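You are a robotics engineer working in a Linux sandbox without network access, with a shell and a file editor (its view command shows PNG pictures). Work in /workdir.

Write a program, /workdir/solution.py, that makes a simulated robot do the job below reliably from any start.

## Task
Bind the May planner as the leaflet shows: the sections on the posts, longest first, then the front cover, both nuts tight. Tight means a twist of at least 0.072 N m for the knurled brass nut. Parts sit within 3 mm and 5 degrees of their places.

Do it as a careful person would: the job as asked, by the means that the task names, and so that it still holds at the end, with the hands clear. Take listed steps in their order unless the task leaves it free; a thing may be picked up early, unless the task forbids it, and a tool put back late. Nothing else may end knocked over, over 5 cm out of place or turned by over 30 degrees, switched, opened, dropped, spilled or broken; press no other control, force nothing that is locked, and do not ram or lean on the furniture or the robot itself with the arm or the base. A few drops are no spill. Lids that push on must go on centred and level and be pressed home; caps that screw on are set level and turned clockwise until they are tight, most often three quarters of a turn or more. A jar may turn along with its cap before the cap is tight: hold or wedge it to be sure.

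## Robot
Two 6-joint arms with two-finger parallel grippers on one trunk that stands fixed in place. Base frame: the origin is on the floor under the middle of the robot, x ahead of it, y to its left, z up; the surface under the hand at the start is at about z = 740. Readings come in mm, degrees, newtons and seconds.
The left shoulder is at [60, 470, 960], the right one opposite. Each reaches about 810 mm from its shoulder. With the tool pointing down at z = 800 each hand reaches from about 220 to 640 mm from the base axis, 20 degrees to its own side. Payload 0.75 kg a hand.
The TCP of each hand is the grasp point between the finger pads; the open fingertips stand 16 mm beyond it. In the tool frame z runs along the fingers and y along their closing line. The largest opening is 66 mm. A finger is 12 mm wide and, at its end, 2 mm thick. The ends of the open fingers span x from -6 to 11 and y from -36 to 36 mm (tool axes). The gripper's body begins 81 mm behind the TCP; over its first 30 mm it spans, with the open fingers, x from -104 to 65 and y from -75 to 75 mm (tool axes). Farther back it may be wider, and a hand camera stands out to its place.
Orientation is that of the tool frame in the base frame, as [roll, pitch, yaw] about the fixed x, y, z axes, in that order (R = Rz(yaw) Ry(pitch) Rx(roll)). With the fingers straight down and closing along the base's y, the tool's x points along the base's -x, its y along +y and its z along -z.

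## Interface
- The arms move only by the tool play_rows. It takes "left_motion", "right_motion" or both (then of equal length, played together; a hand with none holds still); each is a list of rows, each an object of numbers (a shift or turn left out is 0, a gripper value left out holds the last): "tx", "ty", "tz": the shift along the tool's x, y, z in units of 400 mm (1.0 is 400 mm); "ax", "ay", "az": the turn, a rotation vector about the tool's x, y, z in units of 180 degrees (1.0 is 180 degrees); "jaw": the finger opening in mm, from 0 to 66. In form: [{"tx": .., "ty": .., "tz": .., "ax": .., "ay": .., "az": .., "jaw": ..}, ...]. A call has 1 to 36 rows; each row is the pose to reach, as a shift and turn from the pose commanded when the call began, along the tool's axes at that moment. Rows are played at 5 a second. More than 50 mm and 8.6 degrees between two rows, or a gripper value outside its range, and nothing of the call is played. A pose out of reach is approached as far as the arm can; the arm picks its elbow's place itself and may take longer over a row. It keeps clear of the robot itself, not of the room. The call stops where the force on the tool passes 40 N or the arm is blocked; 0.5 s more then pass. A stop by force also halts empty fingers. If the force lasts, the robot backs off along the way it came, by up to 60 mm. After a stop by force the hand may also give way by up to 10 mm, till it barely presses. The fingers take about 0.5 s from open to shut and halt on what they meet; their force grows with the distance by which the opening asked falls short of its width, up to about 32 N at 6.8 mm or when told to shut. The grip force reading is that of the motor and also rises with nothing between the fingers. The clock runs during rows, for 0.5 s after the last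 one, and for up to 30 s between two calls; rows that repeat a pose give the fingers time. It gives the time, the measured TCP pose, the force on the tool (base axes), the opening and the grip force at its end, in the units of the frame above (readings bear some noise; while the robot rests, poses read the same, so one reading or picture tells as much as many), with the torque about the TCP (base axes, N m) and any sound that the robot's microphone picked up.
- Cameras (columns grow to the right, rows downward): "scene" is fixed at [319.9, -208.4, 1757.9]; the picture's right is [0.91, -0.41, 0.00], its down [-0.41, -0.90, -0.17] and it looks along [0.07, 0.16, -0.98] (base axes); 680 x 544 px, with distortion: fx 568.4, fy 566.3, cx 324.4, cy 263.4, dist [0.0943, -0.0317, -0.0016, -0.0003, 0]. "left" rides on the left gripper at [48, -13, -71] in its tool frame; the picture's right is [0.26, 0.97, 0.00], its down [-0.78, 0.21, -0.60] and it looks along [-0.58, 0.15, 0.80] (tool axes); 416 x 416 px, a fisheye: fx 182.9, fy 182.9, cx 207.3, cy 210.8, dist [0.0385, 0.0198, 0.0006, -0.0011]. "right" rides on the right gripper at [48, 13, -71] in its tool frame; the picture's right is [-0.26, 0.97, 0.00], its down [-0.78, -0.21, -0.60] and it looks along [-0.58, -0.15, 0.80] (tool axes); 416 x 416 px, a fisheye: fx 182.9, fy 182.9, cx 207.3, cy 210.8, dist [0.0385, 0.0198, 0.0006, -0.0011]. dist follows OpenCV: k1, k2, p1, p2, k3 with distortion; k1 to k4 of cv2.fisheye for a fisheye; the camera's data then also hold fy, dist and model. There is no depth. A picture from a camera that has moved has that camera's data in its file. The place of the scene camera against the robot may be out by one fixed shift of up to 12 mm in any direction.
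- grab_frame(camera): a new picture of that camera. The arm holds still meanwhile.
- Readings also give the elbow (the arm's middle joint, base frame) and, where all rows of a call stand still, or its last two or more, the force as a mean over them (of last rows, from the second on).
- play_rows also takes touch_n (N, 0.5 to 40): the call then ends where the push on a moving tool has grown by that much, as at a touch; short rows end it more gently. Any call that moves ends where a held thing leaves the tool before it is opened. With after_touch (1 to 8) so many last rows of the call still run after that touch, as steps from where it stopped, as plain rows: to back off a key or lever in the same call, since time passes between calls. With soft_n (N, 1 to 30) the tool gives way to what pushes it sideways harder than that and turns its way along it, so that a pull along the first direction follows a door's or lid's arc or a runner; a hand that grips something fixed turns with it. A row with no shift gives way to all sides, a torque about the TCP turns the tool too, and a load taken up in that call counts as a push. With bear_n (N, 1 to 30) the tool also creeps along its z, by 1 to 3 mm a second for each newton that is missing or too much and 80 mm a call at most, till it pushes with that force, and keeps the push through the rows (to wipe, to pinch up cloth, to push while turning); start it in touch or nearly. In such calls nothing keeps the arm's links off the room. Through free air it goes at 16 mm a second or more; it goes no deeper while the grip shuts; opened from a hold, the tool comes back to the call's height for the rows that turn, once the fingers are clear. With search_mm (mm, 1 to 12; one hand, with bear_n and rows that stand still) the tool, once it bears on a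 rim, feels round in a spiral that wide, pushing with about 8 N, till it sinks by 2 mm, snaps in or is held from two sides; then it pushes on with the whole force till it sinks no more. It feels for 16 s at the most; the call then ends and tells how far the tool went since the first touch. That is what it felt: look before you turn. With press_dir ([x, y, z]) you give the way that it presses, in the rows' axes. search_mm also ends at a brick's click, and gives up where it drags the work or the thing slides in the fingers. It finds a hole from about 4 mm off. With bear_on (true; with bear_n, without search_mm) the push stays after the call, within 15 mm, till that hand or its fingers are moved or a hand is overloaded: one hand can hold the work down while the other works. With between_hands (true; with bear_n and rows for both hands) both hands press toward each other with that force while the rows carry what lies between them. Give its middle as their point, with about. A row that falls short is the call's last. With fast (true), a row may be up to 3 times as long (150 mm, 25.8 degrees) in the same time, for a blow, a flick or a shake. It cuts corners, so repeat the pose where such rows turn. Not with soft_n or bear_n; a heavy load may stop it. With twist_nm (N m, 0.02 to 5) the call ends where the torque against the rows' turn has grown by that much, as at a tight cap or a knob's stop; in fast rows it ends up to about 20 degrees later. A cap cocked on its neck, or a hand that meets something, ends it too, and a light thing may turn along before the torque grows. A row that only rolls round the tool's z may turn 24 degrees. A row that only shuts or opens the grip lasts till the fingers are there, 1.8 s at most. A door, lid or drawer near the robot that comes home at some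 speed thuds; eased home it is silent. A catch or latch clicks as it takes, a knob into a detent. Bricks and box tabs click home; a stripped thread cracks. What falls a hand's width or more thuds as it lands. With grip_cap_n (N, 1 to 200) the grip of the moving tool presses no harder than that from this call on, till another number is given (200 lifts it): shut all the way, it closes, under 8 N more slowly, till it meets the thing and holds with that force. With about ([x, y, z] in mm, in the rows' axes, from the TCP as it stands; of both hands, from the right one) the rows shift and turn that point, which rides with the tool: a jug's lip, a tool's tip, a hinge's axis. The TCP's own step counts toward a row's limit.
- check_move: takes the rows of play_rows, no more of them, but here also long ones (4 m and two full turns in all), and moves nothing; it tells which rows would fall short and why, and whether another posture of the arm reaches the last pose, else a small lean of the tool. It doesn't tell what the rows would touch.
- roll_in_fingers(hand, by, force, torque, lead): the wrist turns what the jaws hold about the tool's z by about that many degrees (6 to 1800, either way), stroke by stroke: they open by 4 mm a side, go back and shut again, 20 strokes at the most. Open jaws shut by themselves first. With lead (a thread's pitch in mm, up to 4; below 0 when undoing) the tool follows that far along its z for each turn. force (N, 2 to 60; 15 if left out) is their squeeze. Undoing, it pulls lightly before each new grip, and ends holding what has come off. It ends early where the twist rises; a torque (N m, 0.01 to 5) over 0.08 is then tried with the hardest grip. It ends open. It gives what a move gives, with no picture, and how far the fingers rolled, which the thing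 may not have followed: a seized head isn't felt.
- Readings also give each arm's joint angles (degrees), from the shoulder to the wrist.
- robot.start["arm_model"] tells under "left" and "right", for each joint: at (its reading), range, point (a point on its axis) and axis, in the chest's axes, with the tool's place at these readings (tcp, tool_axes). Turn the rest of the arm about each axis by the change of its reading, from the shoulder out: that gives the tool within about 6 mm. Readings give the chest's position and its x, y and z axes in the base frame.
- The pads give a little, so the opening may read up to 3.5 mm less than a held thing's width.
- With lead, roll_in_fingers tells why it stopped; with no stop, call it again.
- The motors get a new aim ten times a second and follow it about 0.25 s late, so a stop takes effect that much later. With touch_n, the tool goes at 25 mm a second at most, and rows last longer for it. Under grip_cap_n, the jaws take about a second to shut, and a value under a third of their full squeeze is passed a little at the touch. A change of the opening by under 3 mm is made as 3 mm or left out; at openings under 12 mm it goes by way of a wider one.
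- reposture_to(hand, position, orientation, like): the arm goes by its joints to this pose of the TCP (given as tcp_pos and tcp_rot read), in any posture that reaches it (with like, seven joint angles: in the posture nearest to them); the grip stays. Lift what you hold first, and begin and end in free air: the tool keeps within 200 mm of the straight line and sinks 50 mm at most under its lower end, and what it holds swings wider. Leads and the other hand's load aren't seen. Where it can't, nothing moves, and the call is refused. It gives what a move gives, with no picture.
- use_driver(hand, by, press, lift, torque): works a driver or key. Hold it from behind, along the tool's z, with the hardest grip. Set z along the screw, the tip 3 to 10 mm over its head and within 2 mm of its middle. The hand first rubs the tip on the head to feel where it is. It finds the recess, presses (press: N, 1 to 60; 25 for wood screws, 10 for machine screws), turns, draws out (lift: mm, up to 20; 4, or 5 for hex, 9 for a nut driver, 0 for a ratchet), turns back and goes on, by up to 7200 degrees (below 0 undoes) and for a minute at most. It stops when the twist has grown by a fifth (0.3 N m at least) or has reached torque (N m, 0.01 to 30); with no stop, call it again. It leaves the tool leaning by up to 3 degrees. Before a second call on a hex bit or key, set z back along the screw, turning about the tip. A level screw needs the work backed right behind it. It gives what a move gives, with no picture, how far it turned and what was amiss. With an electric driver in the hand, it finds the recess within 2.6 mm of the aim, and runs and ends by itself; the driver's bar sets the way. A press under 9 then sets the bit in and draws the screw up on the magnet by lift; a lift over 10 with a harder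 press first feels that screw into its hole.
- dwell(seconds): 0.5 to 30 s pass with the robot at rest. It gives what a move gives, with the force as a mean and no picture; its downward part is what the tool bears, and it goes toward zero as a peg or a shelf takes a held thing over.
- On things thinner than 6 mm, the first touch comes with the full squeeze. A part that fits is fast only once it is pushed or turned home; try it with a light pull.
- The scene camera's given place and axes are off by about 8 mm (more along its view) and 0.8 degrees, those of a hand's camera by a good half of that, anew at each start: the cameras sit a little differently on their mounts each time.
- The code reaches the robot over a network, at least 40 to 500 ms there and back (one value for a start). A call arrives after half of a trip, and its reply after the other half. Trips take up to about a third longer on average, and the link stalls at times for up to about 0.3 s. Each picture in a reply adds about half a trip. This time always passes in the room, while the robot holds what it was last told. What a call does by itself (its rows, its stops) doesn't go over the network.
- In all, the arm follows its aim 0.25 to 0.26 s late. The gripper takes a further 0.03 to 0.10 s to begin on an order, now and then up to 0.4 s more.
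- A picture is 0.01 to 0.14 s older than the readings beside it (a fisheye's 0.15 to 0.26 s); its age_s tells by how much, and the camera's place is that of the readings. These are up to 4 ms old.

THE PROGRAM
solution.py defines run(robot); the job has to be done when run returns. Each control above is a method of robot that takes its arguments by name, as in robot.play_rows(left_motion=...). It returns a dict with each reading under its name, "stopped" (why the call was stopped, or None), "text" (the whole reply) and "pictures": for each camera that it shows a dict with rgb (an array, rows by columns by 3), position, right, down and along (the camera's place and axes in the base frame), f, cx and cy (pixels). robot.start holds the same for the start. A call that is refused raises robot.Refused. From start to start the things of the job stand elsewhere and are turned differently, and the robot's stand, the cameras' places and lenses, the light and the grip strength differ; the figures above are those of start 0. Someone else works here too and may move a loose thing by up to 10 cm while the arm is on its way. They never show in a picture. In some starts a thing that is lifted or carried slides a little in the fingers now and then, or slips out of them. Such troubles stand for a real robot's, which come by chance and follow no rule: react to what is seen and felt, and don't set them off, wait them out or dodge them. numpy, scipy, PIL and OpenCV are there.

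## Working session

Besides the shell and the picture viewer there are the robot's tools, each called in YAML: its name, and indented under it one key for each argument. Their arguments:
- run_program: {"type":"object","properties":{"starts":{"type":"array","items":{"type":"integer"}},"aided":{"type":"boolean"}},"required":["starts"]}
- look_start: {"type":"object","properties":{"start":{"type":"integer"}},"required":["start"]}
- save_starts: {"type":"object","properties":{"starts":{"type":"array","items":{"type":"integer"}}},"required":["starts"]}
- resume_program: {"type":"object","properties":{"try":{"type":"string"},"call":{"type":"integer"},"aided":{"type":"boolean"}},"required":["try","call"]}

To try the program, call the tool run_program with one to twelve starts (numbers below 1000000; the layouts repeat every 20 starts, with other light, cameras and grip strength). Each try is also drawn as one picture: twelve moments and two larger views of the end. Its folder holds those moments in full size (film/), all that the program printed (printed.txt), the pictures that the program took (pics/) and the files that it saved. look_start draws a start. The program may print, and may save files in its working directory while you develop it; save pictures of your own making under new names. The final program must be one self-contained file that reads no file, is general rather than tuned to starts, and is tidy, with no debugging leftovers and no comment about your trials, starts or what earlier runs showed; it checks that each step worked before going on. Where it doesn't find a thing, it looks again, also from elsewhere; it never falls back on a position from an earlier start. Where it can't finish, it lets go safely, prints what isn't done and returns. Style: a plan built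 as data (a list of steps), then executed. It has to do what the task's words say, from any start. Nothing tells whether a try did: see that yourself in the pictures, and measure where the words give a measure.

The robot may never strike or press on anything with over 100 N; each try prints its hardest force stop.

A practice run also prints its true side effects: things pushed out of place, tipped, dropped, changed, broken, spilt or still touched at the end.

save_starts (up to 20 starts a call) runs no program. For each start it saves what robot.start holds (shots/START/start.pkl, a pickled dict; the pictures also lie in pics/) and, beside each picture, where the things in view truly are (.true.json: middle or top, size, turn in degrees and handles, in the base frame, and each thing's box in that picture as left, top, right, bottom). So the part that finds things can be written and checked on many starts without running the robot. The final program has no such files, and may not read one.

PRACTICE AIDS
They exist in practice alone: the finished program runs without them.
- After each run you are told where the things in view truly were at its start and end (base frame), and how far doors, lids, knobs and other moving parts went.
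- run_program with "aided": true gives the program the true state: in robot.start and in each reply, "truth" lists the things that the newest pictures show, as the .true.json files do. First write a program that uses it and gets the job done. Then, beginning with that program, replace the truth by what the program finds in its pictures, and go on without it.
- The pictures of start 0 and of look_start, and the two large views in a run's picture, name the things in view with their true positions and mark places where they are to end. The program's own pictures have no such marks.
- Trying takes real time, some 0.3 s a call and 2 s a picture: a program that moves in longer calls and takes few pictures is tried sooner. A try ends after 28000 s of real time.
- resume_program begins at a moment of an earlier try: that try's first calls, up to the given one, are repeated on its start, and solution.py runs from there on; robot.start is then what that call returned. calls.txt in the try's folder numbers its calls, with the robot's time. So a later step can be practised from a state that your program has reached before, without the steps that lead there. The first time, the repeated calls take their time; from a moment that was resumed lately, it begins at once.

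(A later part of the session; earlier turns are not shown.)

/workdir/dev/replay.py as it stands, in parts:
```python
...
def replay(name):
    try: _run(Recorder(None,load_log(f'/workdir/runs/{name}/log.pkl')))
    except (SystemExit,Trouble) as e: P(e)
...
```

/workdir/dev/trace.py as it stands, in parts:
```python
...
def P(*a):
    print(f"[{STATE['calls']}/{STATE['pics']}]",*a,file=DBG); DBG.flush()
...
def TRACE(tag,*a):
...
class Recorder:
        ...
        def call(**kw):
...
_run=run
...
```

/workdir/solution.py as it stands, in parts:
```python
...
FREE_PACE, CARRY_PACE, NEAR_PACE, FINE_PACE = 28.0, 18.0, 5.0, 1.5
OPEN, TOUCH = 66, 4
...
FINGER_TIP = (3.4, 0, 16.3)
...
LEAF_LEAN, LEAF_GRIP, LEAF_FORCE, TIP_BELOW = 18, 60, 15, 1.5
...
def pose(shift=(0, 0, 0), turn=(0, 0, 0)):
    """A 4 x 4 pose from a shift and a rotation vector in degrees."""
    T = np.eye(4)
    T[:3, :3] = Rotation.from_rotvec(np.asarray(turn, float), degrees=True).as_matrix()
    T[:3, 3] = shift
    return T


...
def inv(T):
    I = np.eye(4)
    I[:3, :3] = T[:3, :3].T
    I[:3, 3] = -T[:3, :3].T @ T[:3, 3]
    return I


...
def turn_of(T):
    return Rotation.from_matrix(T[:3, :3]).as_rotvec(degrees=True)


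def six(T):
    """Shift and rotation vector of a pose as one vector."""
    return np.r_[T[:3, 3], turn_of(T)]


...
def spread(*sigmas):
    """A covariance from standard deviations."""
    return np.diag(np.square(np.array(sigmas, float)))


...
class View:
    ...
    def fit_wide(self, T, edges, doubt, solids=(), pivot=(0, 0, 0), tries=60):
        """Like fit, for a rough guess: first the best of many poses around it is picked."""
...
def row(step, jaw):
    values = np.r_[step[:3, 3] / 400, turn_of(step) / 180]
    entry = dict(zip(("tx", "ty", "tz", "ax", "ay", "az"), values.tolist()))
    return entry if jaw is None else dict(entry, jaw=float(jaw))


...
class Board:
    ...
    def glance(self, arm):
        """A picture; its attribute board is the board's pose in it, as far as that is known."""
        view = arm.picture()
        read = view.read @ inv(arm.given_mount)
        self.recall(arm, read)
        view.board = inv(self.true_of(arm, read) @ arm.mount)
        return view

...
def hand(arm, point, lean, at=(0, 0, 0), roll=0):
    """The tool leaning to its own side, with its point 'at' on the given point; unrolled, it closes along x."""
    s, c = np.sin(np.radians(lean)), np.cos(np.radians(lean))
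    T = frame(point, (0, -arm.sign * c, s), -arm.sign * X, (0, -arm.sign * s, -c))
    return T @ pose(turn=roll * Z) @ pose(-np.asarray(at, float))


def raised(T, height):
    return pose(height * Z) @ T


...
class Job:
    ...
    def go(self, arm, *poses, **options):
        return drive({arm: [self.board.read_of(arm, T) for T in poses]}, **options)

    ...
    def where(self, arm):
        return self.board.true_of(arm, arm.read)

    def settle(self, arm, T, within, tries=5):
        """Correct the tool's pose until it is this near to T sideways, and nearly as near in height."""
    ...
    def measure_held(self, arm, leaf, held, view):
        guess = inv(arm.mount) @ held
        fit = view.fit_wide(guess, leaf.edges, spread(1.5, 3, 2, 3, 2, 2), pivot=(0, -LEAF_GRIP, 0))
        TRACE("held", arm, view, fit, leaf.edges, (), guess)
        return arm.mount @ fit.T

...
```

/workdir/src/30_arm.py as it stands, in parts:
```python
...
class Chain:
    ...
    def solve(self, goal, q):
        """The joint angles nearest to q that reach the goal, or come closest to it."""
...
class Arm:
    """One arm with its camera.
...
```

```bash
cd /workdir; cat src/50_parts.py src/60_job.py src/90_run.py
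```

```text
# ---------------------------------------------------------------- the planner's parts

class Leaf:
    """A section or the cover; T is its pose on the board where that is known."""

    def __init__(self, name, length, thickness):
        self.name, self.length, self.thickness = name, length, thickness
        self.T = None
        half = LEAF_WIDTH / 2
        self.outline = Edges.rectangle(-half, half, -length, 0, wall=thickness, step=2.5)
        self.edges = sum((Edges.circle((*hole, 0), HOLE_RADIUS, -1, thickness) for hole in HOLES), self.outline)
        self.edges.warm = name == COVER
        self.middle = (0, -min(length, 130) / 2, 0)

    def solid(self, T):
        return Box((-LEAF_WIDTH / 2, -self.length, -self.thickness), (LEAF_WIDTH / 2, 0, 0), T)


def board_colour(view):
    _, rgb, free = view.top_down(view.board, (-155, -360), (155, 360), 0, 5)
    rgb = rgb[free & (rgb.max(-1) > 40)]
    return np.median(rgb[greenness(rgb) >= np.percentile(greenness(rgb), 55)], 0)


def strangeness(rgb, colour):
    """Over 1 where a colour isn't that of the board, lit or in shade."""
    light = rgb @ colour / (colour @ colour)
    tint = np.linalg.norm(rgb - light[..., None] * colour, axis=-1) / (np.linalg.norm(rgb, axis=-1) + 30)
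    return np.maximum(tint / 0.1, (light - 1) / 0.45)


def dark_dots(view, z):
    """The places on a level over the board that look like punched holes."""
    points, rgb, free = view.top_down(view.board, (-270, -480), (270, 480), z)
    value = cv2.GaussianBlur(rgb.max(-1) * free, (0, 0), 1.2)
    ring = cv2.circle(np.zeros((13, 13), np.uint8), (6, 6), 6, 1)
    depth = free * (cv2.erode(value, ring) - value) / (cv2.erode(value, ring) + 20)
    peak = (depth > 0.12) & (value <= cv2.erode(value, np.ones((7, 7))))
    return points[peak][np.argsort(-depth[peak])[:60]]


def leaf_length(view, T, colour):
    """How far a leaf whose punched end is at T (camera frame) runs, or None if that is hidden."""
    points, rgb, free = view.top_down(T, (-20, -225), (20, -95), 0)
    profile, free = np.median(rgb, 0)[::-1], free.mean(0)[::-1] > 0.6
    leaf = strangeness(profile, colour) > 1
    ends = np.flatnonzero(~(leaf[6:-8] | leaf[7:-7] | leaf[8:-6])) + 6
    if len(ends) == 0 or not free[ends[0] + 2]:
        return None
    near = np.arange(ends[0] - 4, ends[0] + 5)
    return 96 + near[np.linalg.norm(profile[near + 2] - profile[near - 2], axis=-1).argmax()]


def leaf_guesses(view, z):
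    """Poses at which a dark dot is one of a leaf's holes and its outline shows round it."""
    half, run = LEAF_WIDTH / 2, np.linspace(0, 1, 12)
    rim = np.array([[(-half, -8 - 95 * t, 0) for t in run], [(half, -8 - 95 * t, 0) for t in run],
                    [(40 * t - 20, 0, 0) for t in run]])
    inward = 4 * np.array([X, -X, -Y])[:, None]
    turns = [pose(turn=angle * Z) @ pose(-np.r_[hole, 0]) for angle in range(0, 360, 3) for hole in HOLES]
    probes = np.array([apply(T, [rim + inward, rim - inward]) for T in turns])
    guesses = []
    for dot in dark_dots(view, z):
        uv = view.pixels(apply(view.board, probes + dot))
        rgb, free = view.sample(view.rgb, uv), view.sample(view.free, uv).all(1)
        step = np.linalg.norm(rgb[:, 0] - rgb[:, 1], axis=-1) / (np.linalg.norm(rgb, axis=-1).max(1) + 30)
        sides = np.where(free, np.minimum(step / 0.25, 1), 0.6).mean(-1)
        score = (sides.min(-1) + sides.mean(-1)) / 2
        if score.max() > 0.65:
            guesses.append((score.max(), pose(dot) @ turns[score.argmax()]))
    return [T for _, T in sorted(guesses, key=lambda guess: -guess[0])]


def find_leaves(view, leaves):
    """The poses on the board of those leaves that the picture shows, by name."""
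    colour, found = board_colour(view), {}
    head = Leaf("", 300, 4).edges
    head = head[head.point[:, 1] > -108]
    for T in leaf_guesses(view, LEAF_REST + 2):
        if any(np.linalg.norm(apply(inv(T) @ other, (0, -50, 0)) - (0, -50, 0)) < 12 for other in found.values()):
            continue
        fit = view.fit(view.board @ T, head, spread(3, 3, 4, 1, 1, 3), (6, 4, 3, 2), pivot=(0, -50, 0))
        length = leaf_length(view, fit.T, colour) if fit.used > 45 and fit.share > 0.65 else None
        TRACE("head", fit, inv(view.board) @ fit.T, length)
        if length is not None:
            leaf = min(leaves, key=lambda leaf: abs(leaf.length - length))
            if abs(leaf.length - length) < 5:
                found.setdefault(leaf.name, inv(view.board) @ fit.T)
    return found


# ---------------------------------------------------------------- the job

class Trouble(Exception):
    """A step could not be done."""


def hand(arm, point, lean, at=(0, 0, 0), roll=0):
    """The tool leaning to its own side, with its point 'at' on the given point; unrolled, it closes along x."""
    s, c = np.sin(np.radians(lean)), np.cos(np.radians(lean))
    T = frame(point, (0, -arm.sign * c, s), -arm.sign * X, (0, -arm.sign * s, -c))
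    return T @ pose(turn=roll * Z) @ pose(-np.asarray(at, float))


def raised(T, height):
    return pose(height * Z) @ T


def level(T):
    return pose(T[:3, 3], heading(T) * Z)


class Job:
    def __init__(self, robot):
        self.robot = robot
        self.arms = self.left, self.right = Arm(robot, "left"), Arm(robot, "right")
        self.board = Board(self.arms)
        self.leaves = {entry[0]: Leaf(*entry) for entry in LEAVES}
        self.stack = []
        self.home = None

    # -- moving

    def go(self, arm, *poses, **options):
        return drive({arm: [self.board.read_of(arm, T) for T in poses]}, **options)

    def go_both(self, place, **options):
        return drive({arm: [self.board.read_of(arm, place(arm))] for arm in self.arms}, **options)

    def where(self, arm):
        return self.board.true_of(arm, arm.read)

    def settle(self, arm, T, within, tries=5):
        """Correct the tool's pose until it is this near to T sideways, and nearly as near in height."""
        for _ in range(tries):
            miss = self.where(arm)[:3, 3] - T[:3, 3]
            TRACE("miss", arm, self.where(arm), T)
            if np.linalg.norm(miss * (1, 1, 0.5)) < within and np.linalg.norm(turn_of(inv(T) @ self.where(arm))) < 0.7:
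                return
            self.go(arm, T, pace=NEAR_PACE, hold=0)

    def rise(self, arm, height, **options):
        """Lift the tool straight up to a height over the board."""
        T = self.where(arm)
        if T[2, 3] < height:
            self.go(arm, raised(T, min(12, height - T[2, 3])), pace=NEAR_PACE, hold=0, **options)
            self.go(arm, raised(T, height - T[2, 3]), pace=CARRY_PACE, hold=0)

    # -- looking

    def solids(self):
        return [leaf.solid(leaf.T) for leaf in self.leaves.values() if leaf.T is not None]

    def survey_pose(self, arm):
        out, height, lean = SURVEY
        return hand(arm, (0, arm.sign * out, height), lean)

    def look_round(self, arm, view=None):
        """Track the board and note the loose leaves in view."""
        view = view or self.board.glance(arm)
        tracked = self.board.track(arm, view, self.solids())
        for name, T in find_leaves(view, self.leaves.values()).items():
            if self.leaves[name] not in self.stack:
                self.leaves[name].T = T
        return tracked

    def sight_board(self):
        """Search for the board in a picture from each hand."""
        if self.left.anchor:
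            views = [self.board.glance(arm) for arm in self.arms]
            cameras, doubt = [self.board.T @ inv(view.board) for view in views], spread(10, 10, 4, 1.5, 1.5, 2)
        else:
            views = [arm.picture() for arm in self.arms]
            cameras, doubt = [view.read for view in views], spread(22, 22, 8, 4, 4, 5)
        guess = search_board(views, cameras)
        if guess is None:
            return False
        self.board.suppose(guess, views, cameras, doubt)
        if not all([self.look_round(arm, view) for arm, view in zip(self.arms, views)]):
            return False
        self.board.register()
        TRACE("board", self.board.T)
        return True

    def survey(self, shift=np.eye(4)):
        """Find the board anew from over both its ends; shift is how it should have moved."""
        for lift in (0, 40, 80):
            self.go_both(lambda arm: shift @ raised(self.survey_pose(arm), lift), jaw=OPEN, hold=2)
            before = self.board.T @ shift
            if self.sight_board():
                return
            shift = inv(self.board.T) @ before
        raise Trouble("the binding board can't be made out")

    # -- steps

    def find_board(self):
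        out, height, lean = SURVEY
        for x, lift in ((470, 30), (400, 80), (520, 80)):
            for arm in self.arms:
                arm.anchor = None
                arm.jump(hand(arm, (x, arm.sign * out - 30, TABLE_HEIGHT + height + lift), lean))
            if self.sight_board():
                return
        raise Trouble("the binding board isn't to be seen")

    def calibrate_cameras(self):
        """Find where each camera sits on its hand, from its fingers' outline over the bare table."""
        waiting = list(self.arms)
        for x, out in ((0, 90), (60, 110), (-60, 70)):
            fits = {arm: Fit(inv(arm.given_mount), spread(5, 5, 6, 0.35, 0.35, 0.35), 0, 0, 0) for arm in waiting}
            for jaw in (OPEN, 44):
                self.go_both(lambda arm: hand(arm, (x, arm.sign * (BOARD_SIZE[1] / 2 + out), 80), 0), jaw=jaw, hold=4)
                for arm, fit in fits.items():
                    view, edges = arm.picture(), finger_edges(arm.jaw)
                    view.free = view.lens
                    T = fit.T if fit.used else view.best_shift(fit.T, edges[::2], lattice((16, 2), (16, 2), (20, 2)))
                    fits[arm] = view.fit(T, edges, fit.cov, (5, 3, 2, 2))
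            for arm, fit in fits.items():
                TRACE("mount", arm, fit)
                if fit.share > 0.8 and fit.rms < 0.3:
                    arm.mount = inv(fit.T)
                    waiting.remove(arm)
            if not waiting:
                self.survey()
                self.home = self.board.T
                return
        raise Trouble("a hand's camera can't be calibrated")

    def slide_board(self, place):
        """Take the board between both hands by its ends and slide it over the table."""
        goal = self.home if place is None else pose((*place, self.board.T[2, 3]))
        for _ in range(3):
            self.carry_board(goal)
            self.survey(inv(self.board.T) @ goal)
            miss = six(inv(goal) @ self.board.T)
            if np.linalg.norm(miss[:2]) < 14 and abs(miss[5]) < 3:
                return
        raise Trouble("the board won't slide to its place")

    def carry_board(self, goal):
        """Press the pad of each hand's outer finger on an end of the board and take it along."""
        start, table = self.board.T, -BOARD_SIZE[2]

        def pad(arm, gap, z):
            tip = FINGER_TIP + arm.sign * OPEN / 2 * Y
            return hand(arm, (0, arm.sign * (BOARD_SIZE[1] / 2 + gap), z), SLIDE_LEAN, tip, 90 * arm.sign)

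        self.go_both(lambda arm: pad(arm, 14, 60), jaw=OPEN, hold=0)
        self.go_both(lambda arm: pad(arm, 14, table + 16), pace=NEAR_PACE, hold=0)
        self.go_both(lambda arm: pad(arm, 14, table + 6), pace=3, hold=0)
        floor = dict.fromkeys(self.arms, table + 6)
        for _ in range(6):
            if all(arm.force[2] > TOUCH for arm in self.arms):
                break
            for arm in self.arms:
                floor[arm] -= 2 * (arm.force[2] <= TOUCH)
            self.go_both(lambda arm: pad(arm, 14, floor[arm]), pace=2, hold=0, free=False)
            TRACE("slide", self)
        self.go_both(lambda arm: pad(arm, -SLIDE_SQUEEZE, floor[arm] + 3), pace=4, free=False)
        TRACE("slide", self)
        grip = {arm: inv(start) @ arm.read for arm in self.arms}
        lead = {arm: (arm.goal - arm.read)[:3, 3] for arm in self.arms}
        count = int(np.ceil(np.linalg.norm(goal[:2, 3] - start[:2, 3]) / 20))
        for k in range(count + 1):
            T = between(start, goal, min(1, (k + 1) / count))
            drive({arm: [pose(lead[arm]) @ T @ grip[arm]] for arm in self.arms}, pace=4, hold=0, free=False)
            miss = {arm: (T @ grip[arm] - arm.read)[:3, 3] for arm in self.arms}
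            TRACE("slide", self, miss)
            for arm in self.arms:
                along = np.mean([m[1] for m in miss.values()])
                lead[arm] += 0.7 * np.clip((miss[arm][0], along, miss[arm][2] + arm.force[2] / 8), -8, 8)
        drive({arm: [pose(10 * arm.sign * goal[:3, 1] + 2 * Z) @ arm.read] for arm in self.arms}, pace=4, free=False)
        TRACE("slide", self)
        drive({arm: [raised(arm.goal, 70)] for arm in self.arms}, pace=CARRY_PACE, hold=0)

    def seat(self, leaf):
        """The leaf's pose on top of the stack."""
        top = CRADLE_TOP + sum(other.thickness for other in self.stack) + leaf.thickness
        return pose((CRADLE_X, BACK_BOARD_LENGTH / 2, top))

    def hover(self, leaf, gap):
        """The leaf's pose with its underside this far over the posts."""
        return pose((CRADLE_X, BACK_BOARD_LENGTH / 2, POST_TOP + gap + leaf.thickness))

    @staticmethod
    def grasp(arm, leaf):
        """The tool's pose in the leaf's frame."""
        return hand(arm, (0, -LEAF_GRIP, -leaf.thickness - TIP_BELOW), LEAF_LEAN, FINGER_TIP)

    def bind(self, name):
        leaf = self.leaves[name]
        arm = self.left if leaf.T[1, 3] > 100 else self.right
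        over = self.hover(leaf, 8) @ self.grasp(arm, leaf)
        if not any(np.linalg.norm(anchor.true[:3, 3] - over[:3, 3]) < 30 for anchor in arm.anchors):
            self.go(arm, raised(over, 50), hold=2)
            self.look_round(arm)
            self.go(arm, over, pace=NEAR_PACE, hold=2)
            self.look_round(arm)
            self.rise(arm, CARRY_HEIGHT + 20)
        held = self.pick_leaf(arm, leaf)
        self.thread_leaf(arm, leaf, held)
        self.go(arm, raised(self.where(arm), 30), self.survey_pose(arm), hold=2)
        self.look_round(arm)

    def pick_leaf(self, arm, leaf):
        grasp = self.grasp(arm, leaf)
        for height, doubt in ((65, spread(6, 6, 4, 2, 2, 3)), (22, spread(2, 2, 1.5, 1, 1, 1))):
            self.go(arm, leaf.T @ raised(grasp, height), jaw=OPEN, hold=2, pace=CARRY_PACE)
            view = self.board.glance(arm)
            fit = view.fit_wide(view.board @ leaf.T, leaf.edges, doubt, pivot=leaf.middle)
            TRACE("leaf", arm, view, fit, leaf.edges, (), view.board @ leaf.T)
            leaf.T = inv(view.board) @ fit.T
        goal = leaf.T @ grasp
        self.go(arm, raised(goal, 5), pace=3, hold=0)
        self.go(arm, goal, pace=FINE_PACE, hold=0)
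        self.settle(arm, goal, 1.0)
        self.go(arm, self.where(arm), jaw=45, hold=6, grip_cap_n=LEAF_FORCE, free=False)
        held = inv(self.where(arm)) @ leaf.T
        leaf.T = None
        TRACE("grip", arm, held)
        self.rise(arm, CARRY_HEIGHT + 10)
        return self.measure_held(arm, leaf, held, self.board.glance(arm))

    def measure_held(self, arm, leaf, held, view):
        guess = inv(arm.mount) @ held
        fit = view.fit_wide(guess, leaf.edges, spread(1.5, 3, 2, 3, 2, 2), pivot=(0, -LEAF_GRIP, 0))
        TRACE("held", arm, view, fit, leaf.edges, (), guess)
        return arm.mount @ fit.T

    def thread_leaf(self, arm, leaf, held):
        self.go(arm, self.hover(leaf, 25) @ inv(held), pace=CARRY_PACE, hold=0)
        self.board.recall(arm, arm.read)
        self.go(arm, self.hover(leaf, 8) @ inv(held), pace=3, hold=2)
        view = self.board.glance(arm)
        held = self.measure_held(arm, leaf, held, view)
        self.board.track(arm, view, self.solids(), [leaf.solid(held)])
        for gap in (6, 4, 2.5, 1, -0.5, -2, -3.5, -5):
            goal = self.hover(leaf, gap) @ inv(held)
            self.go(arm, goal, pace=FINE_PACE, hold=0)
            TRACE("miss", arm, self.where(arm), goal)
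            if self.where(arm)[2, 3] - goal[2, 3] > 2.5:
                break
        view = self.board.glance(arm)
        held = self.measure_held(arm, leaf, held, view)
        goal = raised(self.seat(leaf), TIP_BELOW + 2.5) @ inv(held)
        self.go(arm, goal, pace=2, free=False)
        TRACE("miss", arm, self.where(arm), goal)
        self.go(arm, self.where(arm), jaw=OPEN, hold=3, free=False)
        over = self.hover(leaf, 8) @ inv(held)
        self.go(arm, over, pace=NEAR_PACE, hold=2)
        leaf.T = self.seat(leaf)
        self.stack.append(leaf)
        view = self.board.glance(arm)
        self.board.track(arm, view, self.solids())
        fit = view.fit(view.board @ leaf.T, leaf.edges, spread(2, 2, 2, 1, 1, 2), pivot=leaf.middle)
        TRACE("seated", arm, view, fit, leaf.edges, (), view.board @ leaf.T)


PLAN = [
    (Job.find_board,),
    (Job.calibrate_cameras,),
    (Job.slide_board, LEAF_STATION),
    *[(Job.bind, name) for name, _, _ in LEAVES[:3]],
]


def run(robot):
    job = Job(robot)
    for step, *arguments in PLAN:
        TRACE("step", step.__name__, arguments)
        step(job, *arguments)
```

```bash
cd /workdir; cat dev/build.py dev/trace.py dev/replay.py dev/lib.py dev/ed.py; ls runs; tail -60 runs/010_start0/dbg.txt | cut -c1-220
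```

```text
import sys,glob,re
src=''.join(open(f).read() for f in sorted(glob.glob('/workdir/src/*.py')))
if len(sys.argv)>1 and sys.argv[1]=='final':
    src=''.join(l for l in src.splitlines(True) if not l.strip().startswith('TRACE('))
else:
    past=(f'/workdir/runs/{sys.argv[1]}/log.pkl',int(sys.argv[2])) if len(sys.argv)>2 else None
    src+='\nnp.set_printoptions(precision=2,suppress=True,linewidth=200)\nPAST=%r\n'%(past,)+open('/workdir/dev/trace.py').read()
compile(src,'solution.py','exec'); open('/workdir/solution.py','w').write(src)

import pickle, os, time, traceback
DBG=open(os.environ.get('DBG','dbg.txt'),'w'); SHOTS=[]; STATE={'calls':0,'pics':0}
def P(*a):
    print(f"[{STATE['calls']}/{STATE['pics']}]",*a,file=DBG); DBG.flush()
def delta(A,B,pivot=(0,0,0)): return six(inv(A@pose(pivot))@B@pose(pivot))
def TRACE(tag,*a):
    if tag=='track':
        arm,view,fit,edges,hid=a; t0=inv(view.board)@inv(arm.mount); t1=inv(fit.T)@inv(arm.mount)
        P(tag,arm.side,f'{fit.used}/{fit.seen} {fit.rms:.2f} at',t1[:3,3].round(0),'inn',np.r_[t1[:3,3]-t0[:3,3],turn_of(t1@inv(t0))].round(1),'sig',fit.sigma[:3].round(1))
        e=edges.moved(fit.T); SHOTS.append((tag,STATE['pics'],view,e.point[view.visible(e.point,hid)]))
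    elif tag in('leaf','held','seated','nutfit'):
        arm,view,fit,edges,hid,guess=a
        P(tag,arm.side,f'{fit.used}/{fit.seen} {fit.rms:.2f} inn',delta(guess,fit.T,(0,-51,0) if tag!='nutfit' else (0,0,0)).round(1),'sig',fit.sigma.round(1))
        e=edges.moved(fit.T); SHOTS.append((tag,STATE['pics'],view,e.point[view.visible(e.point,hid)]))
    elif tag=='head':
        if os.environ.get('V'): P(tag,f'{a[0].used}/{a[0].seen}',six(a[1]).round(0),a[2])
    elif tag=='miss':
        arm,A,B=a; P(tag,(A[:3,3]-B[:3,3]).round(1),turn_of(A@inv(B)).round(1),'z %.1f'%A[2,3],'F',arm.force)
    elif tag=='board': P(tag,six(a[0]).round(1))
    elif tag=='mount': P(tag,a[0].side,a[1].used,'%.2f'%a[1].rms,inv(a[1].T)[:3,3])
    elif tag=='slide': P(tag,*[f'{arm.read[:3,3].round(1)} F{arm.force.round(0)} '+(str(a[1][arm].round(1)) if len(a)>1 else '') for arm in a[0].arms])
    elif tag=='grip': P(tag,a[0].jaw,six(inv(a[1])).round(1))
    else: P(tag,*a)
class Recorder:
    def __init__(s,robot,past=()):
        s.robot=robot; s.past=list(past); s.log=[]
        s.start=s.past.pop(0)[2] if s.past else robot.start
        s.log.append(('start',{},s.start)); s.Refused=getattr(robot,'Refused',RuntimeError)
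    def __getattr__(s,name):
        def call(**kw):
            if s.past:
                n,_,r=s.past.pop(0)
                if n!=name: raise SystemExit(f'replay diverged: {n} vs {name}')
            elif s.robot is None: raise SystemExit('replay over')
            else: r=getattr(s.robot,name)(**kw)
            STATE['calls']+=1; STATE['pics']+=name=='grab_frame'
            s.log.append((name,kw,r))
            if r.get('stopped'): P('STOPPED',name,r['stopped'])
            for l in r['text'].split('\n'):
                if 'sound' in l or 'heard' in l or 'micro' in l: P('SOUND',l)
            return r
        return call
    def dump(s):
        out=[]
        for n,kw,r in s.log:
            r=dict(r); r['pictures']={c:dict(p,rgb=cv2.imencode('.png',p['rgb'])[1]) for c,p in r.get('pictures',{}).items() if c!='scene'}; out.append((n,kw,r))
        pickle.dump(out,open('log.pkl','wb'))
def load_log(fn):
    L=pickle.load(open(fn,'rb'))
    for n,kw,r in L:
        for p in r['pictures'].values(): p['rgb']=cv2.imdecode(p['rgb'],1)
    return L
_run=run
def run(robot):
    rec=Recorder(robot,load_log(PAST[0])[:PAST[1]+1] if PAST else ())
    try: _run(rec)
    except Exception: P(traceback.format_exc()); print(traceback.format_exc()[-400:])
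    finally: rec.dump()
# usage: replay.py RUN [first_pic last_pic cols scale]: replays offline, writes /tmp/dbg.txt and /tmp/m.png
import os; os.environ['DBG']='/tmp/dbg.txt'
exec(open('/workdir/dev/lib.py').read()); PAST=None
exec(compile(open('/workdir/dev/trace.py').read(),'trace','exec'))
def replay(name):
    try: _run(Recorder(None,load_log(f'/workdir/runs/{name}/log.pkl')))
    except (SystemExit,Trouble) as e: P(e)
def show(pics,cols=4,k=1,out='/tmp/m.png'):
    ims=[]
    for n in pics:
        sh=[s for s in SHOTS if s[1]==n]
        if not sh: continue
        im=draw(sh[0][2],[(s[3],(255,0,0) if s[0]=='track' else (0,0,255)) for s in sh],k,False); cv2.putText(im,str(n),(5,20),0,.7,(255,255,255),2); ims.append(im)
    save(out,grid(ims,cols))
if __name__=='__main__':
    replay(sys.argv[1])
    if len(sys.argv)>2: show(eval(sys.argv[2]),int(sys.argv[3]),int(sys.argv[4]))
import glob,pickle,os,sys,json
for _f in sorted(glob.glob('/workdir/src/*.py')): exec(compile(open(_f).read(),_f,'exec'))
exec(open('/workdir/dev/draw.py').read())
def TRACE(*a): pass
def sub(fn,old,new,count=1):
    fn='/workdir/src/'+fn; s=open(fn).read(); assert old in s,(fn,old[:60]); open(fn,'w').write(s.replace(old,new) if count==0 else s.replace(old,new,count))
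def cut(fn,start,end,new):
    fn='/workdir/src/'+fn; s=open(fn).read(); a=s.index(start); b=s.index(end,a) if end else len(s); open(fn,'w').write(s[:a]+new+s[b:])
003_start4
004_start4
005_start0
005_start10
005_start6
005_start8
005_start9
006_start0
006_start6
006_start8
007_start0
007_start2
007_start7
008_start0
009_start0
010_start0
[37/13] leaf left 215/215 0.18 inn [ 0.2 -5.   3.2 -0.5  0.7 -0.4] sig [0.  0.1 0.1 0.1 0.4 0. ]
[39/14] leaf left 173/173 0.13 inn [-0.4 -0.5 -0.5 -0.4 -0.3 -0.3] sig [0.  0.1 0.1 0.1 0.3 0. ]
[41/14] miss [ 0.  -1.9  0.1] [-0.1 -0.1 -0.1] z 24.0 F [ 0.5 -0.1  0.7]
[42/14] miss [-1.8 -0.3 -0.5] [ 0.1  0.3 -0.6] z 23.4 F [ 0.1 -1.   0.4]
[43/14] miss [-0.2  0.  -0.3] [-0.2  0.4  0.6] z 23.6 F [ 2.1 -1.5 -1.3]
[44/14] miss [1.5 1.2 1.8] [ 0.1 -0.5 -0.2] z 25.7 F [ 1.6  0.  -1.5]
[45/14] miss [-0.1 -0.9 -0.3] [-0.  -0.1  0.4] z 23.6 F [-1.   1.2  0. ]
[46/14] grip 54.2 [  -1.7  -53.2    8.1  117.5 -117.2   18.4]
[49/15] held left 78/138 0.17 inn [-1.9 -0.6 -0.  -0.1 -0.6  0.6] sig [0.1 0.1 0.2 0.1 0.7 0. ]
[52/16] held left 130/137 0.13 inn [ 0.1  0.  -0.2 -0.   0.7  0. ] sig [0.  0.1 0.1 0.1 0.2 0. ]
[52/16] track left 88/102 0.13 at [53. 48. 74.] inn [ 0.5  0.   0.3  0.   0.1 -0. ] sig [0.2 0.3 0.1]
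[53/16] miss [-0.7 -0.4 -5.3] [-0.   0.1  0.2] z 66.0 F [ 3.9 -2.7 -1.8]
[54/16] miss [-0.9  0.3 -0.8] [ 0.2  0.  -0.1] z 68.5 F [ 0.4  0.  -2.5]
[55/16] miss [ 0.7 -1.6  1.6] [-0.4 -0.4  0. ] z 69.4 F [ 0.3  0.2 -1.1]
[56/16] miss [-0.7 -0.5  3. ] [-0.2  0.1 -0.2] z 69.3 F [-2.   2.3  0.1]
[57/17] held left 133/138 0.12 inn [-0.  -0.1  0.1  0.  -0.1 -0. ] sig [0.  0.1 0.1 0.1 0.2 0. ]
[58/17] miss [-0.1 -0.   1. ] [-0.   0.1  0.1] z 32.3 F [-0.9  0.9  0.2]
[61/18] track left 144/160 0.15 at [51. 49. 69.] inn [ 0.1 -0.1  0.   0.   0.1  0.1] sig [0.1 0.1 0.1]
[61/18] seated left 178/189 0.23 inn [ 0.4  0.2  1.1 -0.1 -0.3  0.4] sig [0.  0.1 0.1 0.1 0.5 0. ]
[63/19] track left 94/120 0.14 at [  1. 371. 185.] inn [-0.  -0.  -0.   0.  -0.  -0.1] sig [0.5 0.3 0.3]
[63/19] step bind ['purple section']
[65/20] track right 181/259 0.18 at [ 43.  46. 122.] inn [-3.6 15.4  5.5  0.9  0.1 -0.9] sig [0.1 0.2 0.1]
[67/21] track right 148/161 0.13 at [51. 33. 75.] inn [-0.2  0.2  0.3  0.  -0.2  0.7] sig [0.1 0.1 0.1]
[71/22] leaf right 207/208 0.27 inn [-0.9 -6.7 -4.9  0.3  0.1 -1.8] sig [0.  0.1 0.2 0.1 0.4 0. ]
[73/23] leaf right 201/201 0.20 inn [ 1.8  0.8  0.4  0.1 -0.8 -0.4] sig [0.  0.1 0.1 0.1 0.3 0. ]
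[75/23] miss [ 0.1 -0.7  0.5] [ 0.1 -0.4 -0.1] z 20.5 F [1.1 0.6 0.7]
[76/23] grip 54.2 [  -0.4  -69.4    8.8 -117.6 -117.7  -19. ]
[77/23] STOPPED play_rows stopped in row 3 (right hand): the held thing left the tool; the commanded pose is now the measured one
[79/24] held right 61/186 0.14 inn [-8.  -2.7 -4.1 15.9 -0.7  2.3] sig [0.2 0.5 1.5 0.9 1.9 0.3]
[82/25] held right 29/183 0.40 inn [-1.5 -9.2 -2.8 -9.3  2.5 -6.9] sig [0.1 0.1 0.3 0.2 0.5 0.1]
[82/25] track right 101/122 0.16 at [ 54.  32. 157.] inn [-1.  -0.3  2.3  0.1 -0.1  0.3] sig [0.4 1.3 0.2]
[84/25] miss [-1.  -0.2  5. ] [0.  0.3 0.2] z 87.1 F [-2.7 -2.   0.1]
[85/26] held right 96/180 0.22 inn [-3.2 -3.4 -1.5 13.  -1.3  1.6] sig [0.1 0.2 1.4 0.7 0.4 0.1]
[85/26] Traceback (most recent call last):
  File "solution.py", line 1094, in run
    try: _run(rec)
         ~~~~^^^^^
  File "solution.py", line 1034, in run
    step(job, *arguments)
    ~~~~^^^^^^^^^^^^^^^^^
  File "solution.py", line 964, in bind
    self.thread_leaf(arm, leaf, held)
    ~~~~~~~~~~~~~~~~^^^^^^^^^^^^^^^^^
  File "solution.py", line 1009, in thread_leaf
    self.go(arm, goal, pace=2, free=False)
    ~~~~~~~^^^^^^^^^^^^^^^^^^^^^^^^^^^^^^^
  File "solution.py", line 787, in go
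    return drive({arm: [self.board.read_of(arm, T) for T in poses]}, **options)
  File "solution.py", line 501, in drive
    reply = robot.play_rows(**rows, **options)
  File "solution.py", line 1073, in call
    else: r=getattr(s.robot,name)(**kw)
            ~~~~~~~~~~~~~~~~~~~~~^^^^^^
           ~~~~~~~~~~~~^^
Refused: row 6 steps farther than a row can; nothing moved
```

View /workdir/start0/pics/000_scene.png

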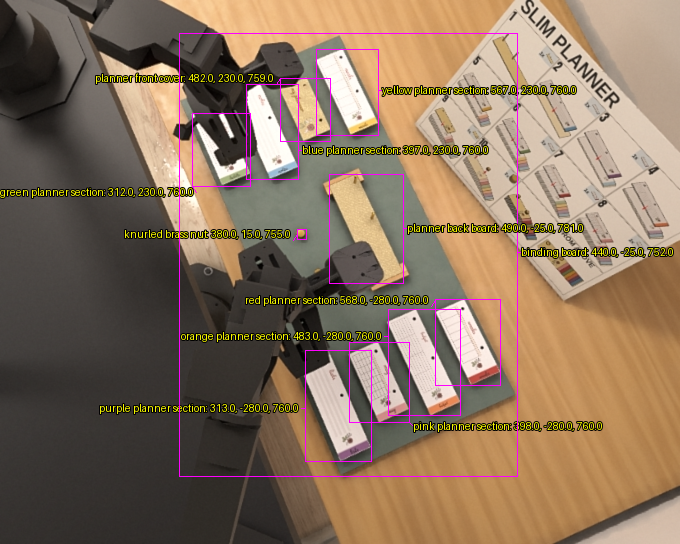

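```bash
cd /workdir; cat > dev/leads.py <<'E'
# usage: leads.py RUN side first last
exec(open('/workdir/dev/replay.py').read().split("if __name__")[0])
np.set_printoptions(precision=2,suppress=True,linewidth=200,formatter={'float':lambda v:'%6.2f'%v})
side=sys.argv[2]; a,b=int(sys.argv[3]),int(sys.argv[4])
old=Arm.note; last={}
def note(self,reply):
    old(self,reply)
    if self.side==side and hasattr(self,'aim'):
        qa=self.chain.solve(self.aim,self.q)
        if a<=STATE['calls']<=b and last:
            print(STATE['calls'],'t%.1f'%reply['clock'],'dq',np.degrees(self.q-last['q']),'lead',np.degrees(qa-self.q),'daim',np.degrees(qa-last['qa']))
        last.update(q=self.q,qa=qa)
Arm.note=note
replay(sys.argv[1])
E
python dev/leads.py 010_start0 left 34 62; cat runs/010_start0/printed.txt | tail; sed -n 72,80p runs/010_start0/calls.txt | cut -c1-250
```

```text
34 t60.1 dq [  0.13  -0.43  -0.20  -0.30   1.33   0.54] lead [  0.30  -2.15  -1.37   0.06   0.28   0.18] daim [  0.00  -2.08  -1.26  -0.16   1.71   0.34]
35 t61.1 dq [  0.01  -0.95  -0.74   0.34   0.95  -0.02] lead [ -0.34  -2.11  -1.53   0.06   0.40   0.13] daim [ -0.63  -0.91  -0.90   0.34   1.07  -0.07]
36 t65.5 dq [-18.51 -39.37  70.32  11.21 -25.36 -32.57] lead [ -0.17  -1.16  -0.52  -0.14   0.35   0.40] daim [-18.33 -38.42  71.33  11.00 -25.41 -32.30]
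38 t68.0 dq [ -0.53   8.23   0.37   4.83  -4.83  -6.54] lead [ -0.10  -0.16  -0.71   0.21  -0.16  -0.02] daim [ -0.47   9.23   0.18   5.17  -5.35  -6.96]
40 t70.6 dq [ -0.02   2.73   0.09   3.43  -3.67  -3.95] lead [  0.15  -0.29  -0.01   0.65  -0.01  -0.75] daim [  0.23   2.60   0.79   3.88  -3.52  -4.68]
41 t72.4 dq [  0.30   0.76   0.38   1.46  -0.71  -1.76] lead [  0.21  -0.34   0.09   0.43   0.11  -0.64] daim [  0.36   0.72   0.47   1.24  -0.58  -1.65]
42 t73.4 dq [ -0.12   0.05   0.04  -0.42   0.53  -0.06] lead [ -0.41  -0.72   0.14   0.33  -0.10  -0.06] daim [ -0.74  -0.34   0.09  -0.52   0.32   0.51]
43 t74.5 dq [ -0.26  -0.01   0.06   0.68  -0.29   0.30] lead [ -0.28  -1.37   0.14   0.15  -0.42  -0.19] daim [ -0.12  -0.66   0.06   0.50  -0.61   0.17]
44 t75.5 dq [ -0.03  -0.46   0.12  -0.82  -0.31  -0.28] lead [  0.38  -1.34   0.02   0.18  -0.23  -0.44] daim [  0.63  -0.43  -0.00  -0.78  -0.12  -0.53]
45 t76.7 dq [  0.35   0.38  -0.02   0.50  -0.20   0.48] lead [  0.19  -0.15  -0.68   0.32   0.36  -0.36] daim [  0.16   1.58  -0.72   0.64   0.39   0.56]
46 t79.5 dq [  0.04   0.14  -0.09   0.18   0.48  -0.23] lead [  0.16  -0.29  -0.59   0.14  -0.12  -0.13] daim [  0.00   0.00  -0.00  -0.00   0.00   0.00]
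47 t80.9 dq [  0.04  -1.96  -0.00  -1.76   1.51   1.60] lead [  0.15  -1.41  -0.72  -0.09   0.62   0.20] daim [  0.04  -3.09  -0.13  -2.00   2.25   1.94]
48 t82.3 dq [ -0.05  -7.83  -1.33  -6.52   8.95   8.46] lead [ -0.08  -1.48  -0.63   0.30  -0.04  -0.38] daim [ -0.28  -7.90  -1.24  -6.14   8.29   7.88]
50 t86.8 dq [ 18.18  38.10 -69.28 -11.38  24.28  31.74] lead [  0.11  -0.01  -2.19  -0.02   0.74   0.06] daim [ 18.36  39.57 -70.84 -11.69  25.07  32.18]
51 t88.8 dq [  0.27   2.35  -2.66  -0.45   0.33   0.99] lead [  0.31  -0.72  -0.62   0.06  -0.83   0.32] daim [  0.47   1.64  -1.08  -0.37  -1.25   1.25]
53 t90.8 dq [  0.49  -0.79   3.22  -0.26  -3.57   0.44] lead [  0.25  -2.33  -0.29  -0.09  -0.17   0.19] daim [  0.44  -2.40   3.55  -0.42  -2.91   0.31]
54 t92.3 dq [  0.03  -0.21  -0.13  -0.29   0.52  -0.15] lead [ -0.17  -2.37  -0.94   0.08  -0.08  -0.24] daim [ -0.39  -0.25  -0.79  -0.13   0.62  -0.59]
55 t93.4 dq [ -0.02  -0.08   0.10   0.18  -0.79  -0.09] lead [ -0.41  -1.69  -0.97   0.38   0.22  -0.23] daim [ -0.26   0.60   0.07   0.49  -0.48  -0.07]
56 t94.8 dq [ -0.06   0.06  -0.15   0.26   0.70  -0.18] lead [ -0.41  -0.78  -0.92   0.16   0.05  -0.08] daim [ -0.07   0.97  -0.10   0.03   0.52  -0.03]
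58 t100.5 dq [ -0.06   3.35   0.79   0.46  -3.96  -0.77] lead [ -0.39  -0.70  -0.27   0.07  -0.32  -0.18] daim [ -0.04   3.43   1.44   0.38  -4.34  -0.87]
59 t102.1 dq [ -0.05   0.05   0.14   0.14  -0.22   0.14] lead [ -0.36  -1.28  -0.76   0.02   0.27   0.18] daim [ -0.02  -0.53  -0.35   0.08   0.38   0.50]
60 t105.1 dq [ -0.04  -3.32  -1.14  -0.94   4.76   1.24] lead [ -0.18  -2.34  -0.99  -0.03   0.05   0.03] daim [  0.14  -4.38  -1.37  -0.99   4.54   1.09]
62 t109.8 dq [-35.76 -49.73  61.31  13.81  -2.48 -44.30] lead [ -0.51  -1.44   0.31   0.68  -0.15  -0.75] daim [-36.09 -48.83  62.61  14.52  -2.69 -45.09]
  File "solution.py", line 1073, in call
    else: r=getattr(s.robot,name)(**kw)
            ~~~~~~~~~~~~~~~~~~~~~^^^^^^
           ~~~~~~~~~~~~^^
Refused: row 6 steps farther than a row can; nothing moved

72 129.6 s play_rows
73 129.9 s grab_frame
74 132.2 s play_rows
75 133.6 s play_rows
76 136.4 s play_rows
77 138.1 s play_rows
78 139.5 s play_rows
79 139.8 s grab_frame
80 144.8 s play_rows
```

```bash
cd /workdir; ls -la dev | head -40; ls runs/009_start0 runs/008_start0 runs/004_start4 runs/007_start0; python - <<'E'
import pickle
L=pickle.load(open('/workdir/runs/010_start0/log.pkl','rb'))
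print(L[77][2]['text'][:1500]); print(L[76][2]['text'][:900])
E
```

```text
total 72
drwxr-xr-x 2 agent agent 4096 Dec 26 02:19 .
drwxr-xr-x 8 agent agent 4096 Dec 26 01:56 ..
-rw-r--r-- 1 agent agent 2734 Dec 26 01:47 base0.py
-rw-r--r-- 1 agent agent  538 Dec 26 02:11 build.py
-rw-r--r-- 1 agent agent  919 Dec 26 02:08 draw.py
-rw-r--r-- 1 agent agent 1219 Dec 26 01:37 e1.py
-rw-r--r-- 1 agent agent  785 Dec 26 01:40 e2.py
-rw-r--r-- 1 agent agent 1494 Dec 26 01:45 e3.py
-rw-r--r-- 1 agent agent 1200 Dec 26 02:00 e4.py
-rw-r--r-- 1 agent agent 1494 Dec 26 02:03 e5.py
-rw-r--r-- 1 agent agent  351 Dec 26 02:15 ed.py
-rw-r--r-- 1 agent agent 1200 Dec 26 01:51 kin0.py
-rw-r--r-- 1 agent agent  684 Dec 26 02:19 leads.py
-rw-r--r-- 1 agent agent  184 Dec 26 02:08 lib.py
-rw-r--r-- 1 agent agent  432 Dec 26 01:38 mont.py
-rw-r--r-- 1 agent agent  872 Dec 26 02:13 replay.py
-rw-r--r-- 1 agent agent 3202 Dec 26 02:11 trace.py
-rw-r--r-- 1 agent agent 1123 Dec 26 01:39 vis0.py
runs/004_start4:
calls.txt
film
film.png
log.pkl
pics
printed.txt
solution.py

runs/007_start0:
calls.txt
dbg.txt
film
film.png
out.pkl
pics
printed.txt
solution.py

runs/008_start0:
calls.txt
dbg.txt
film
film.png
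pics
printed.txt
solution.py

runs/009_start0:
calls.txt
dbg.txt
film
film.png
log.pkl
pics
printed.txt
solution.py
clock: 138.1
left_tcp_pos: [396.8, 330.6, 929.5]
left_tcp_rot: [-177.8, -22.3, -93.5]
left_force: [0.8, -1.0, -0.7]
left_wrist_torque: [0.01, -0.02, 0.03]
left_gripper_width: 65.9
left_gripper_force: 0.1
left_joint angles: [10.8, 3.1, 0.0, 115.2, 25.7, 59.0, 84.8]
left_elbow: [133.9, 455.7, 1255.9]
right_tcp_pos: [279.1, -275.8, 787.8]
right_tcp_rot: [-174.3, -19.4, 84.9]
right_force: [-1.1, -0.3, -0.8]
right_wrist_torque: [0.03, -0.04, 0.01]
right_gripper_width: 45.1
right_gripper_force: 0.0
right_joint angles: [28.5, 12.6, 0.0, 139.2, 43.1, 29.0, 84.3]
right_elbow: [169.0, -411.0, 1240.1]
right joints allow a turn about the tool's z of: [90.0, -260.0]
chest position: [-0.0, -0.0, 959.9]
chest axes: [[1.0, 0.0, 0.0], [0.0, 1.0, 0.0], [0.0, 0.0, 1.0]]
stopped in row 3 (right hand): the held thing left the tool; the commanded pose is now the measured one
clock: 136.4
left_tcp_pos: [396.8, 330.6, 929.4]
left_tcp_rot: [-177.8, -22.3, -93.5]
left_force: [0.5, 0.7, 0.1]
left_mean force: [0.71, -0.25, -0.16]
left_wrist_torque: [0.02, 0.01, 0.01]
left_gripper_width: 65.9
left_gripper_force: 0.0
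left_joint angles: [10.8, 3.1, 0.0, 115.2, 25.7, 59.0, 84.8]
left_elbow: [133.9, 455.7, 1255.9]
right_tcp_pos: [280.5, -274.9, 774.6]
right_tcp_rot: [-174.5, -19.6, 84.6]
right_force: [0.2, 1.1, 1.1]
right_mean force: [-0.01, 0.25, 2.02]
right_wrist_torque: [-0.11, -0.08, -0.02]
right_gripper_width: 54.2
right_gripper_force: 15.5
right_joint angles: [28.5, 15.5, 0.0, 139.2, 47.7, 26.7, 79.6]
right_elbow: [181.1, -404.0, 1233.1]
right joints allow a turn about the tool's z of: [90.0, -250.0]
chest position: [-0.0, -0.0, 959.9]
chest axes: [[1.0, 0.0, 0.0], [0.0, 1.0, 0.0], [0.0, 0.0, 1.0]]
```

```bash
cd /workdir; cat > dev/build.py <<'E'
# usage: build.py [final | RUN NCALLS [experiment.py]]
import sys,glob,re
src=''.join(open(f).read() for f in sorted(glob.glob('/workdir/src/*.py')))
if len(sys.argv)>1 and sys.argv[1]=='final':
    src=''.join(l for l in src.splitlines(True) if not l.strip().startswith('TRACE('))
else:
    past=(f'/workdir/runs/{sys.argv[1]}/log.pkl',int(sys.argv[2])) if len(sys.argv)>2 else None
    src+='\nnp.set_printoptions(precision=2,suppress=True,linewidth=200)\nPAST=%r\nexperiment=None\n'%(past,)+open('/workdir/dev/trace.py').read()
    if len(sys.argv)>3: src+='\n'+open(sys.argv[3]).read()
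compile(src,'solution.py','exec'); open('/workdir/solution.py','w').write(src)
E
python - <<'E'
s=open('/workdir/dev/trace.py').read()
s=s.replace("""            if r.get('stopped'): P(""","""            if was and not s.past and globals().get('experiment'): raise Switch()
            if r.get('stopped'): P(""")
s=s.replace("""        def call(**kw):
            if s.past:""","""        def call(**kw):
            was=bool(s.past)
            if s.past:""")
s=s.replace("class Recorder:","""class Switch(Exception): pass
_init=Job.__init__
def _keep(self,robot):
    STATE['job']=self; _init(self,robot)
Job.__init__=_keep
class Recorder:""")
s=s.replace("""    try: _run(rec)
""","""    try:
        try: _run(rec)
        except Switch: P('EXPERIMENT'); experiment(STATE['job'])
""")
open('/workdir/dev/trace.py','w').write(s)
E
cat > dev/e6.py <<'E'
def experiment(job):
    arm=job.right; leaf=job.leaves['purple section']; robot=job.robot
    for below,force in ((1.5,15),(1.5,15),(3.5,15),(3.5,25),(1.5,25)):
        grasp=hand(arm,(0,-LEAF_GRIP,-leaf.thickness-below),LEAF_LEAN,FINGER_TIP)
        job.go(arm,leaf.T@raised(grasp,22),jaw=OPEN,hold=2,pace=NEAR_PACE)
        view=job.board.glance(arm)
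        fit=view.fit_wide(view.board@leaf.T,leaf.edges,spread(3,3,2,1,1,2),pivot=leaf.middle)
        TRACE("leaf",arm,view,fit,leaf.edges,(),view.board@leaf.T)
        leaf.T=inv(view.board)@fit.T; goal=leaf.T@grasp
        job.go(arm,raised(goal,5),pace=3,hold=0); job.go(arm,goal,pace=FINE_PACE,hold=0); job.settle(arm,goal,1.0)
        job.go(arm,job.where(arm),jaw=45,hold=6,grip_cap_n=force,free=False)
        held=inv(job.where(arm))@leaf.T; TRACE("grip",arm,held); P('below',below,'force',force)
        held=job.measure_held(arm,leaf,held,job.board.glance(arm)); P('in hand',six(inv(held)))
        down=job.where(arm)
        for h in (4,8,12,25):
            stop=job.go(arm,raised(down,h),pace=NEAR_PACE,hold=0)
            held=job.measure_held(arm,leaf,held,job.board.glance(arm)); P(h,'z',job.where(arm)[2,3]-down[2,3],arm.jaw,six(inv(held)))
            if stop: arm.aim=arm.read; break
        job.go(arm,raised(down,0.5),pace=3,hold=0); job.go(arm,job.where(arm),jaw=OPEN,hold=3,free=False)
    # noise
    arm=job.left
    def steps(tag,d,n,rows=1,**kw):
        out=[]
        for i in range(n):
            before=arm.read; part=[pose(np.array(d)*(k+1)/rows)@arm.aim for k in range(rows)]
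            r=robot.play_rows(left_motion=[row(inv(arm.aim)@T,None) for T in part],**kw); arm.aim=part[-1]; arm.note(r)
            out.append(np.r_[arm.read[:3,3]-arm.aim[:3,3],turn_of(arm.read@inv(arm.aim))])
        out=np.array(out); P(tag,'\n',out.T.round(1),'\n sd of steps',np.diff(out,axis=0)[3:].std(0))
    steps('down5',(0,0,-5),6,2)
    steps('down1',(0,0,-1),14)
    steps('zero',(0,0,0),8)
    steps('down1 x4rows',(0,0,-1),14,4)
    steps('down.3',(0,0,-.3),14)
    steps('down1 touch',(0,0,-1),14,1,touch_n=20)
E
python dev/build.py 010_start0 73 dev/e6.py
```

```text
(no output)
```

resume_program:
  try: "010_start0"
  call: 73

```text
start 0: the program ran to its end; ended at 325 s after 156 calls; force stops 1, the hardest at 42 N; side effects: none; picture: runs/011_start0/film.png
truly, at the start (base frame, mm): blue planner section middle [397.0, 230.0, 760.0], turned -90.0 degrees; purple planner section middle [313.0, -280.0, 760.0], turned -90.0 degrees; orange planner section middle [483.0, -280.0, 760.0], turned -90.0 degrees; yellow planner section middle [567.0, 230.0, 760.0], turned -90.0 degrees; green planner section middle [312.0, 230.0, 760.0], turned -90.0 degrees; red planner section middle [568.0, -280.0, 760.0], turned -90.0 degrees; pink planner section middle [398.0, -280.0, 760.0], turned -90.0 degrees; planner front cover middle [482.0, 230.0, 759.0], turned -90.0 degrees; knurled brass nut middle [380.0, 15.0, 755.0], turned 90.0 degrees; knurled brass nut middle [380.0, -65.0, 755.0], turned 90.0 degrees; binding board middle [440.0, -25.0, 752.0], turned -90.0 degrees; planner back board middle [490.0, -25.0, 781.0], turned -90.0 degrees
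truly, at the end (base frame, mm): blue planner section middle [452.0, -37.0, 766.0], turned -89.0 degrees; purple planner section middle [262.0, -296.0, 760.0], turned -90.0 degrees; orange planner section middle [446.0, -294.0, 760.0], turned -90.0 degrees; yellow planner section middle [529.0, 217.0, 760.0], turned -90.0 degrees; green planner section middle [275.0, 215.0, 760.0], turned -90.0 degrees; red planner section middle [532.0, -293.0, 760.0], turned -90.0 degrees; pink planner section middle [360.0, -295.0, 760.0], turned -90.0 degrees; planner front cover middle [443.0, 216.0, 759.0], turned -90.0 degrees; knurled brass nut middle [341.0, 0.0, 755.0], turned 90.0 degrees; knurled brass nut middle [341.0, -80.0, 755.0], turned 90.0 degrees; binding board middle [401.0, -40.0, 752.0], turned -90.0 degrees; planner back board middle [452.0, -39.0, 781.0], turned -90.0 degrees
```

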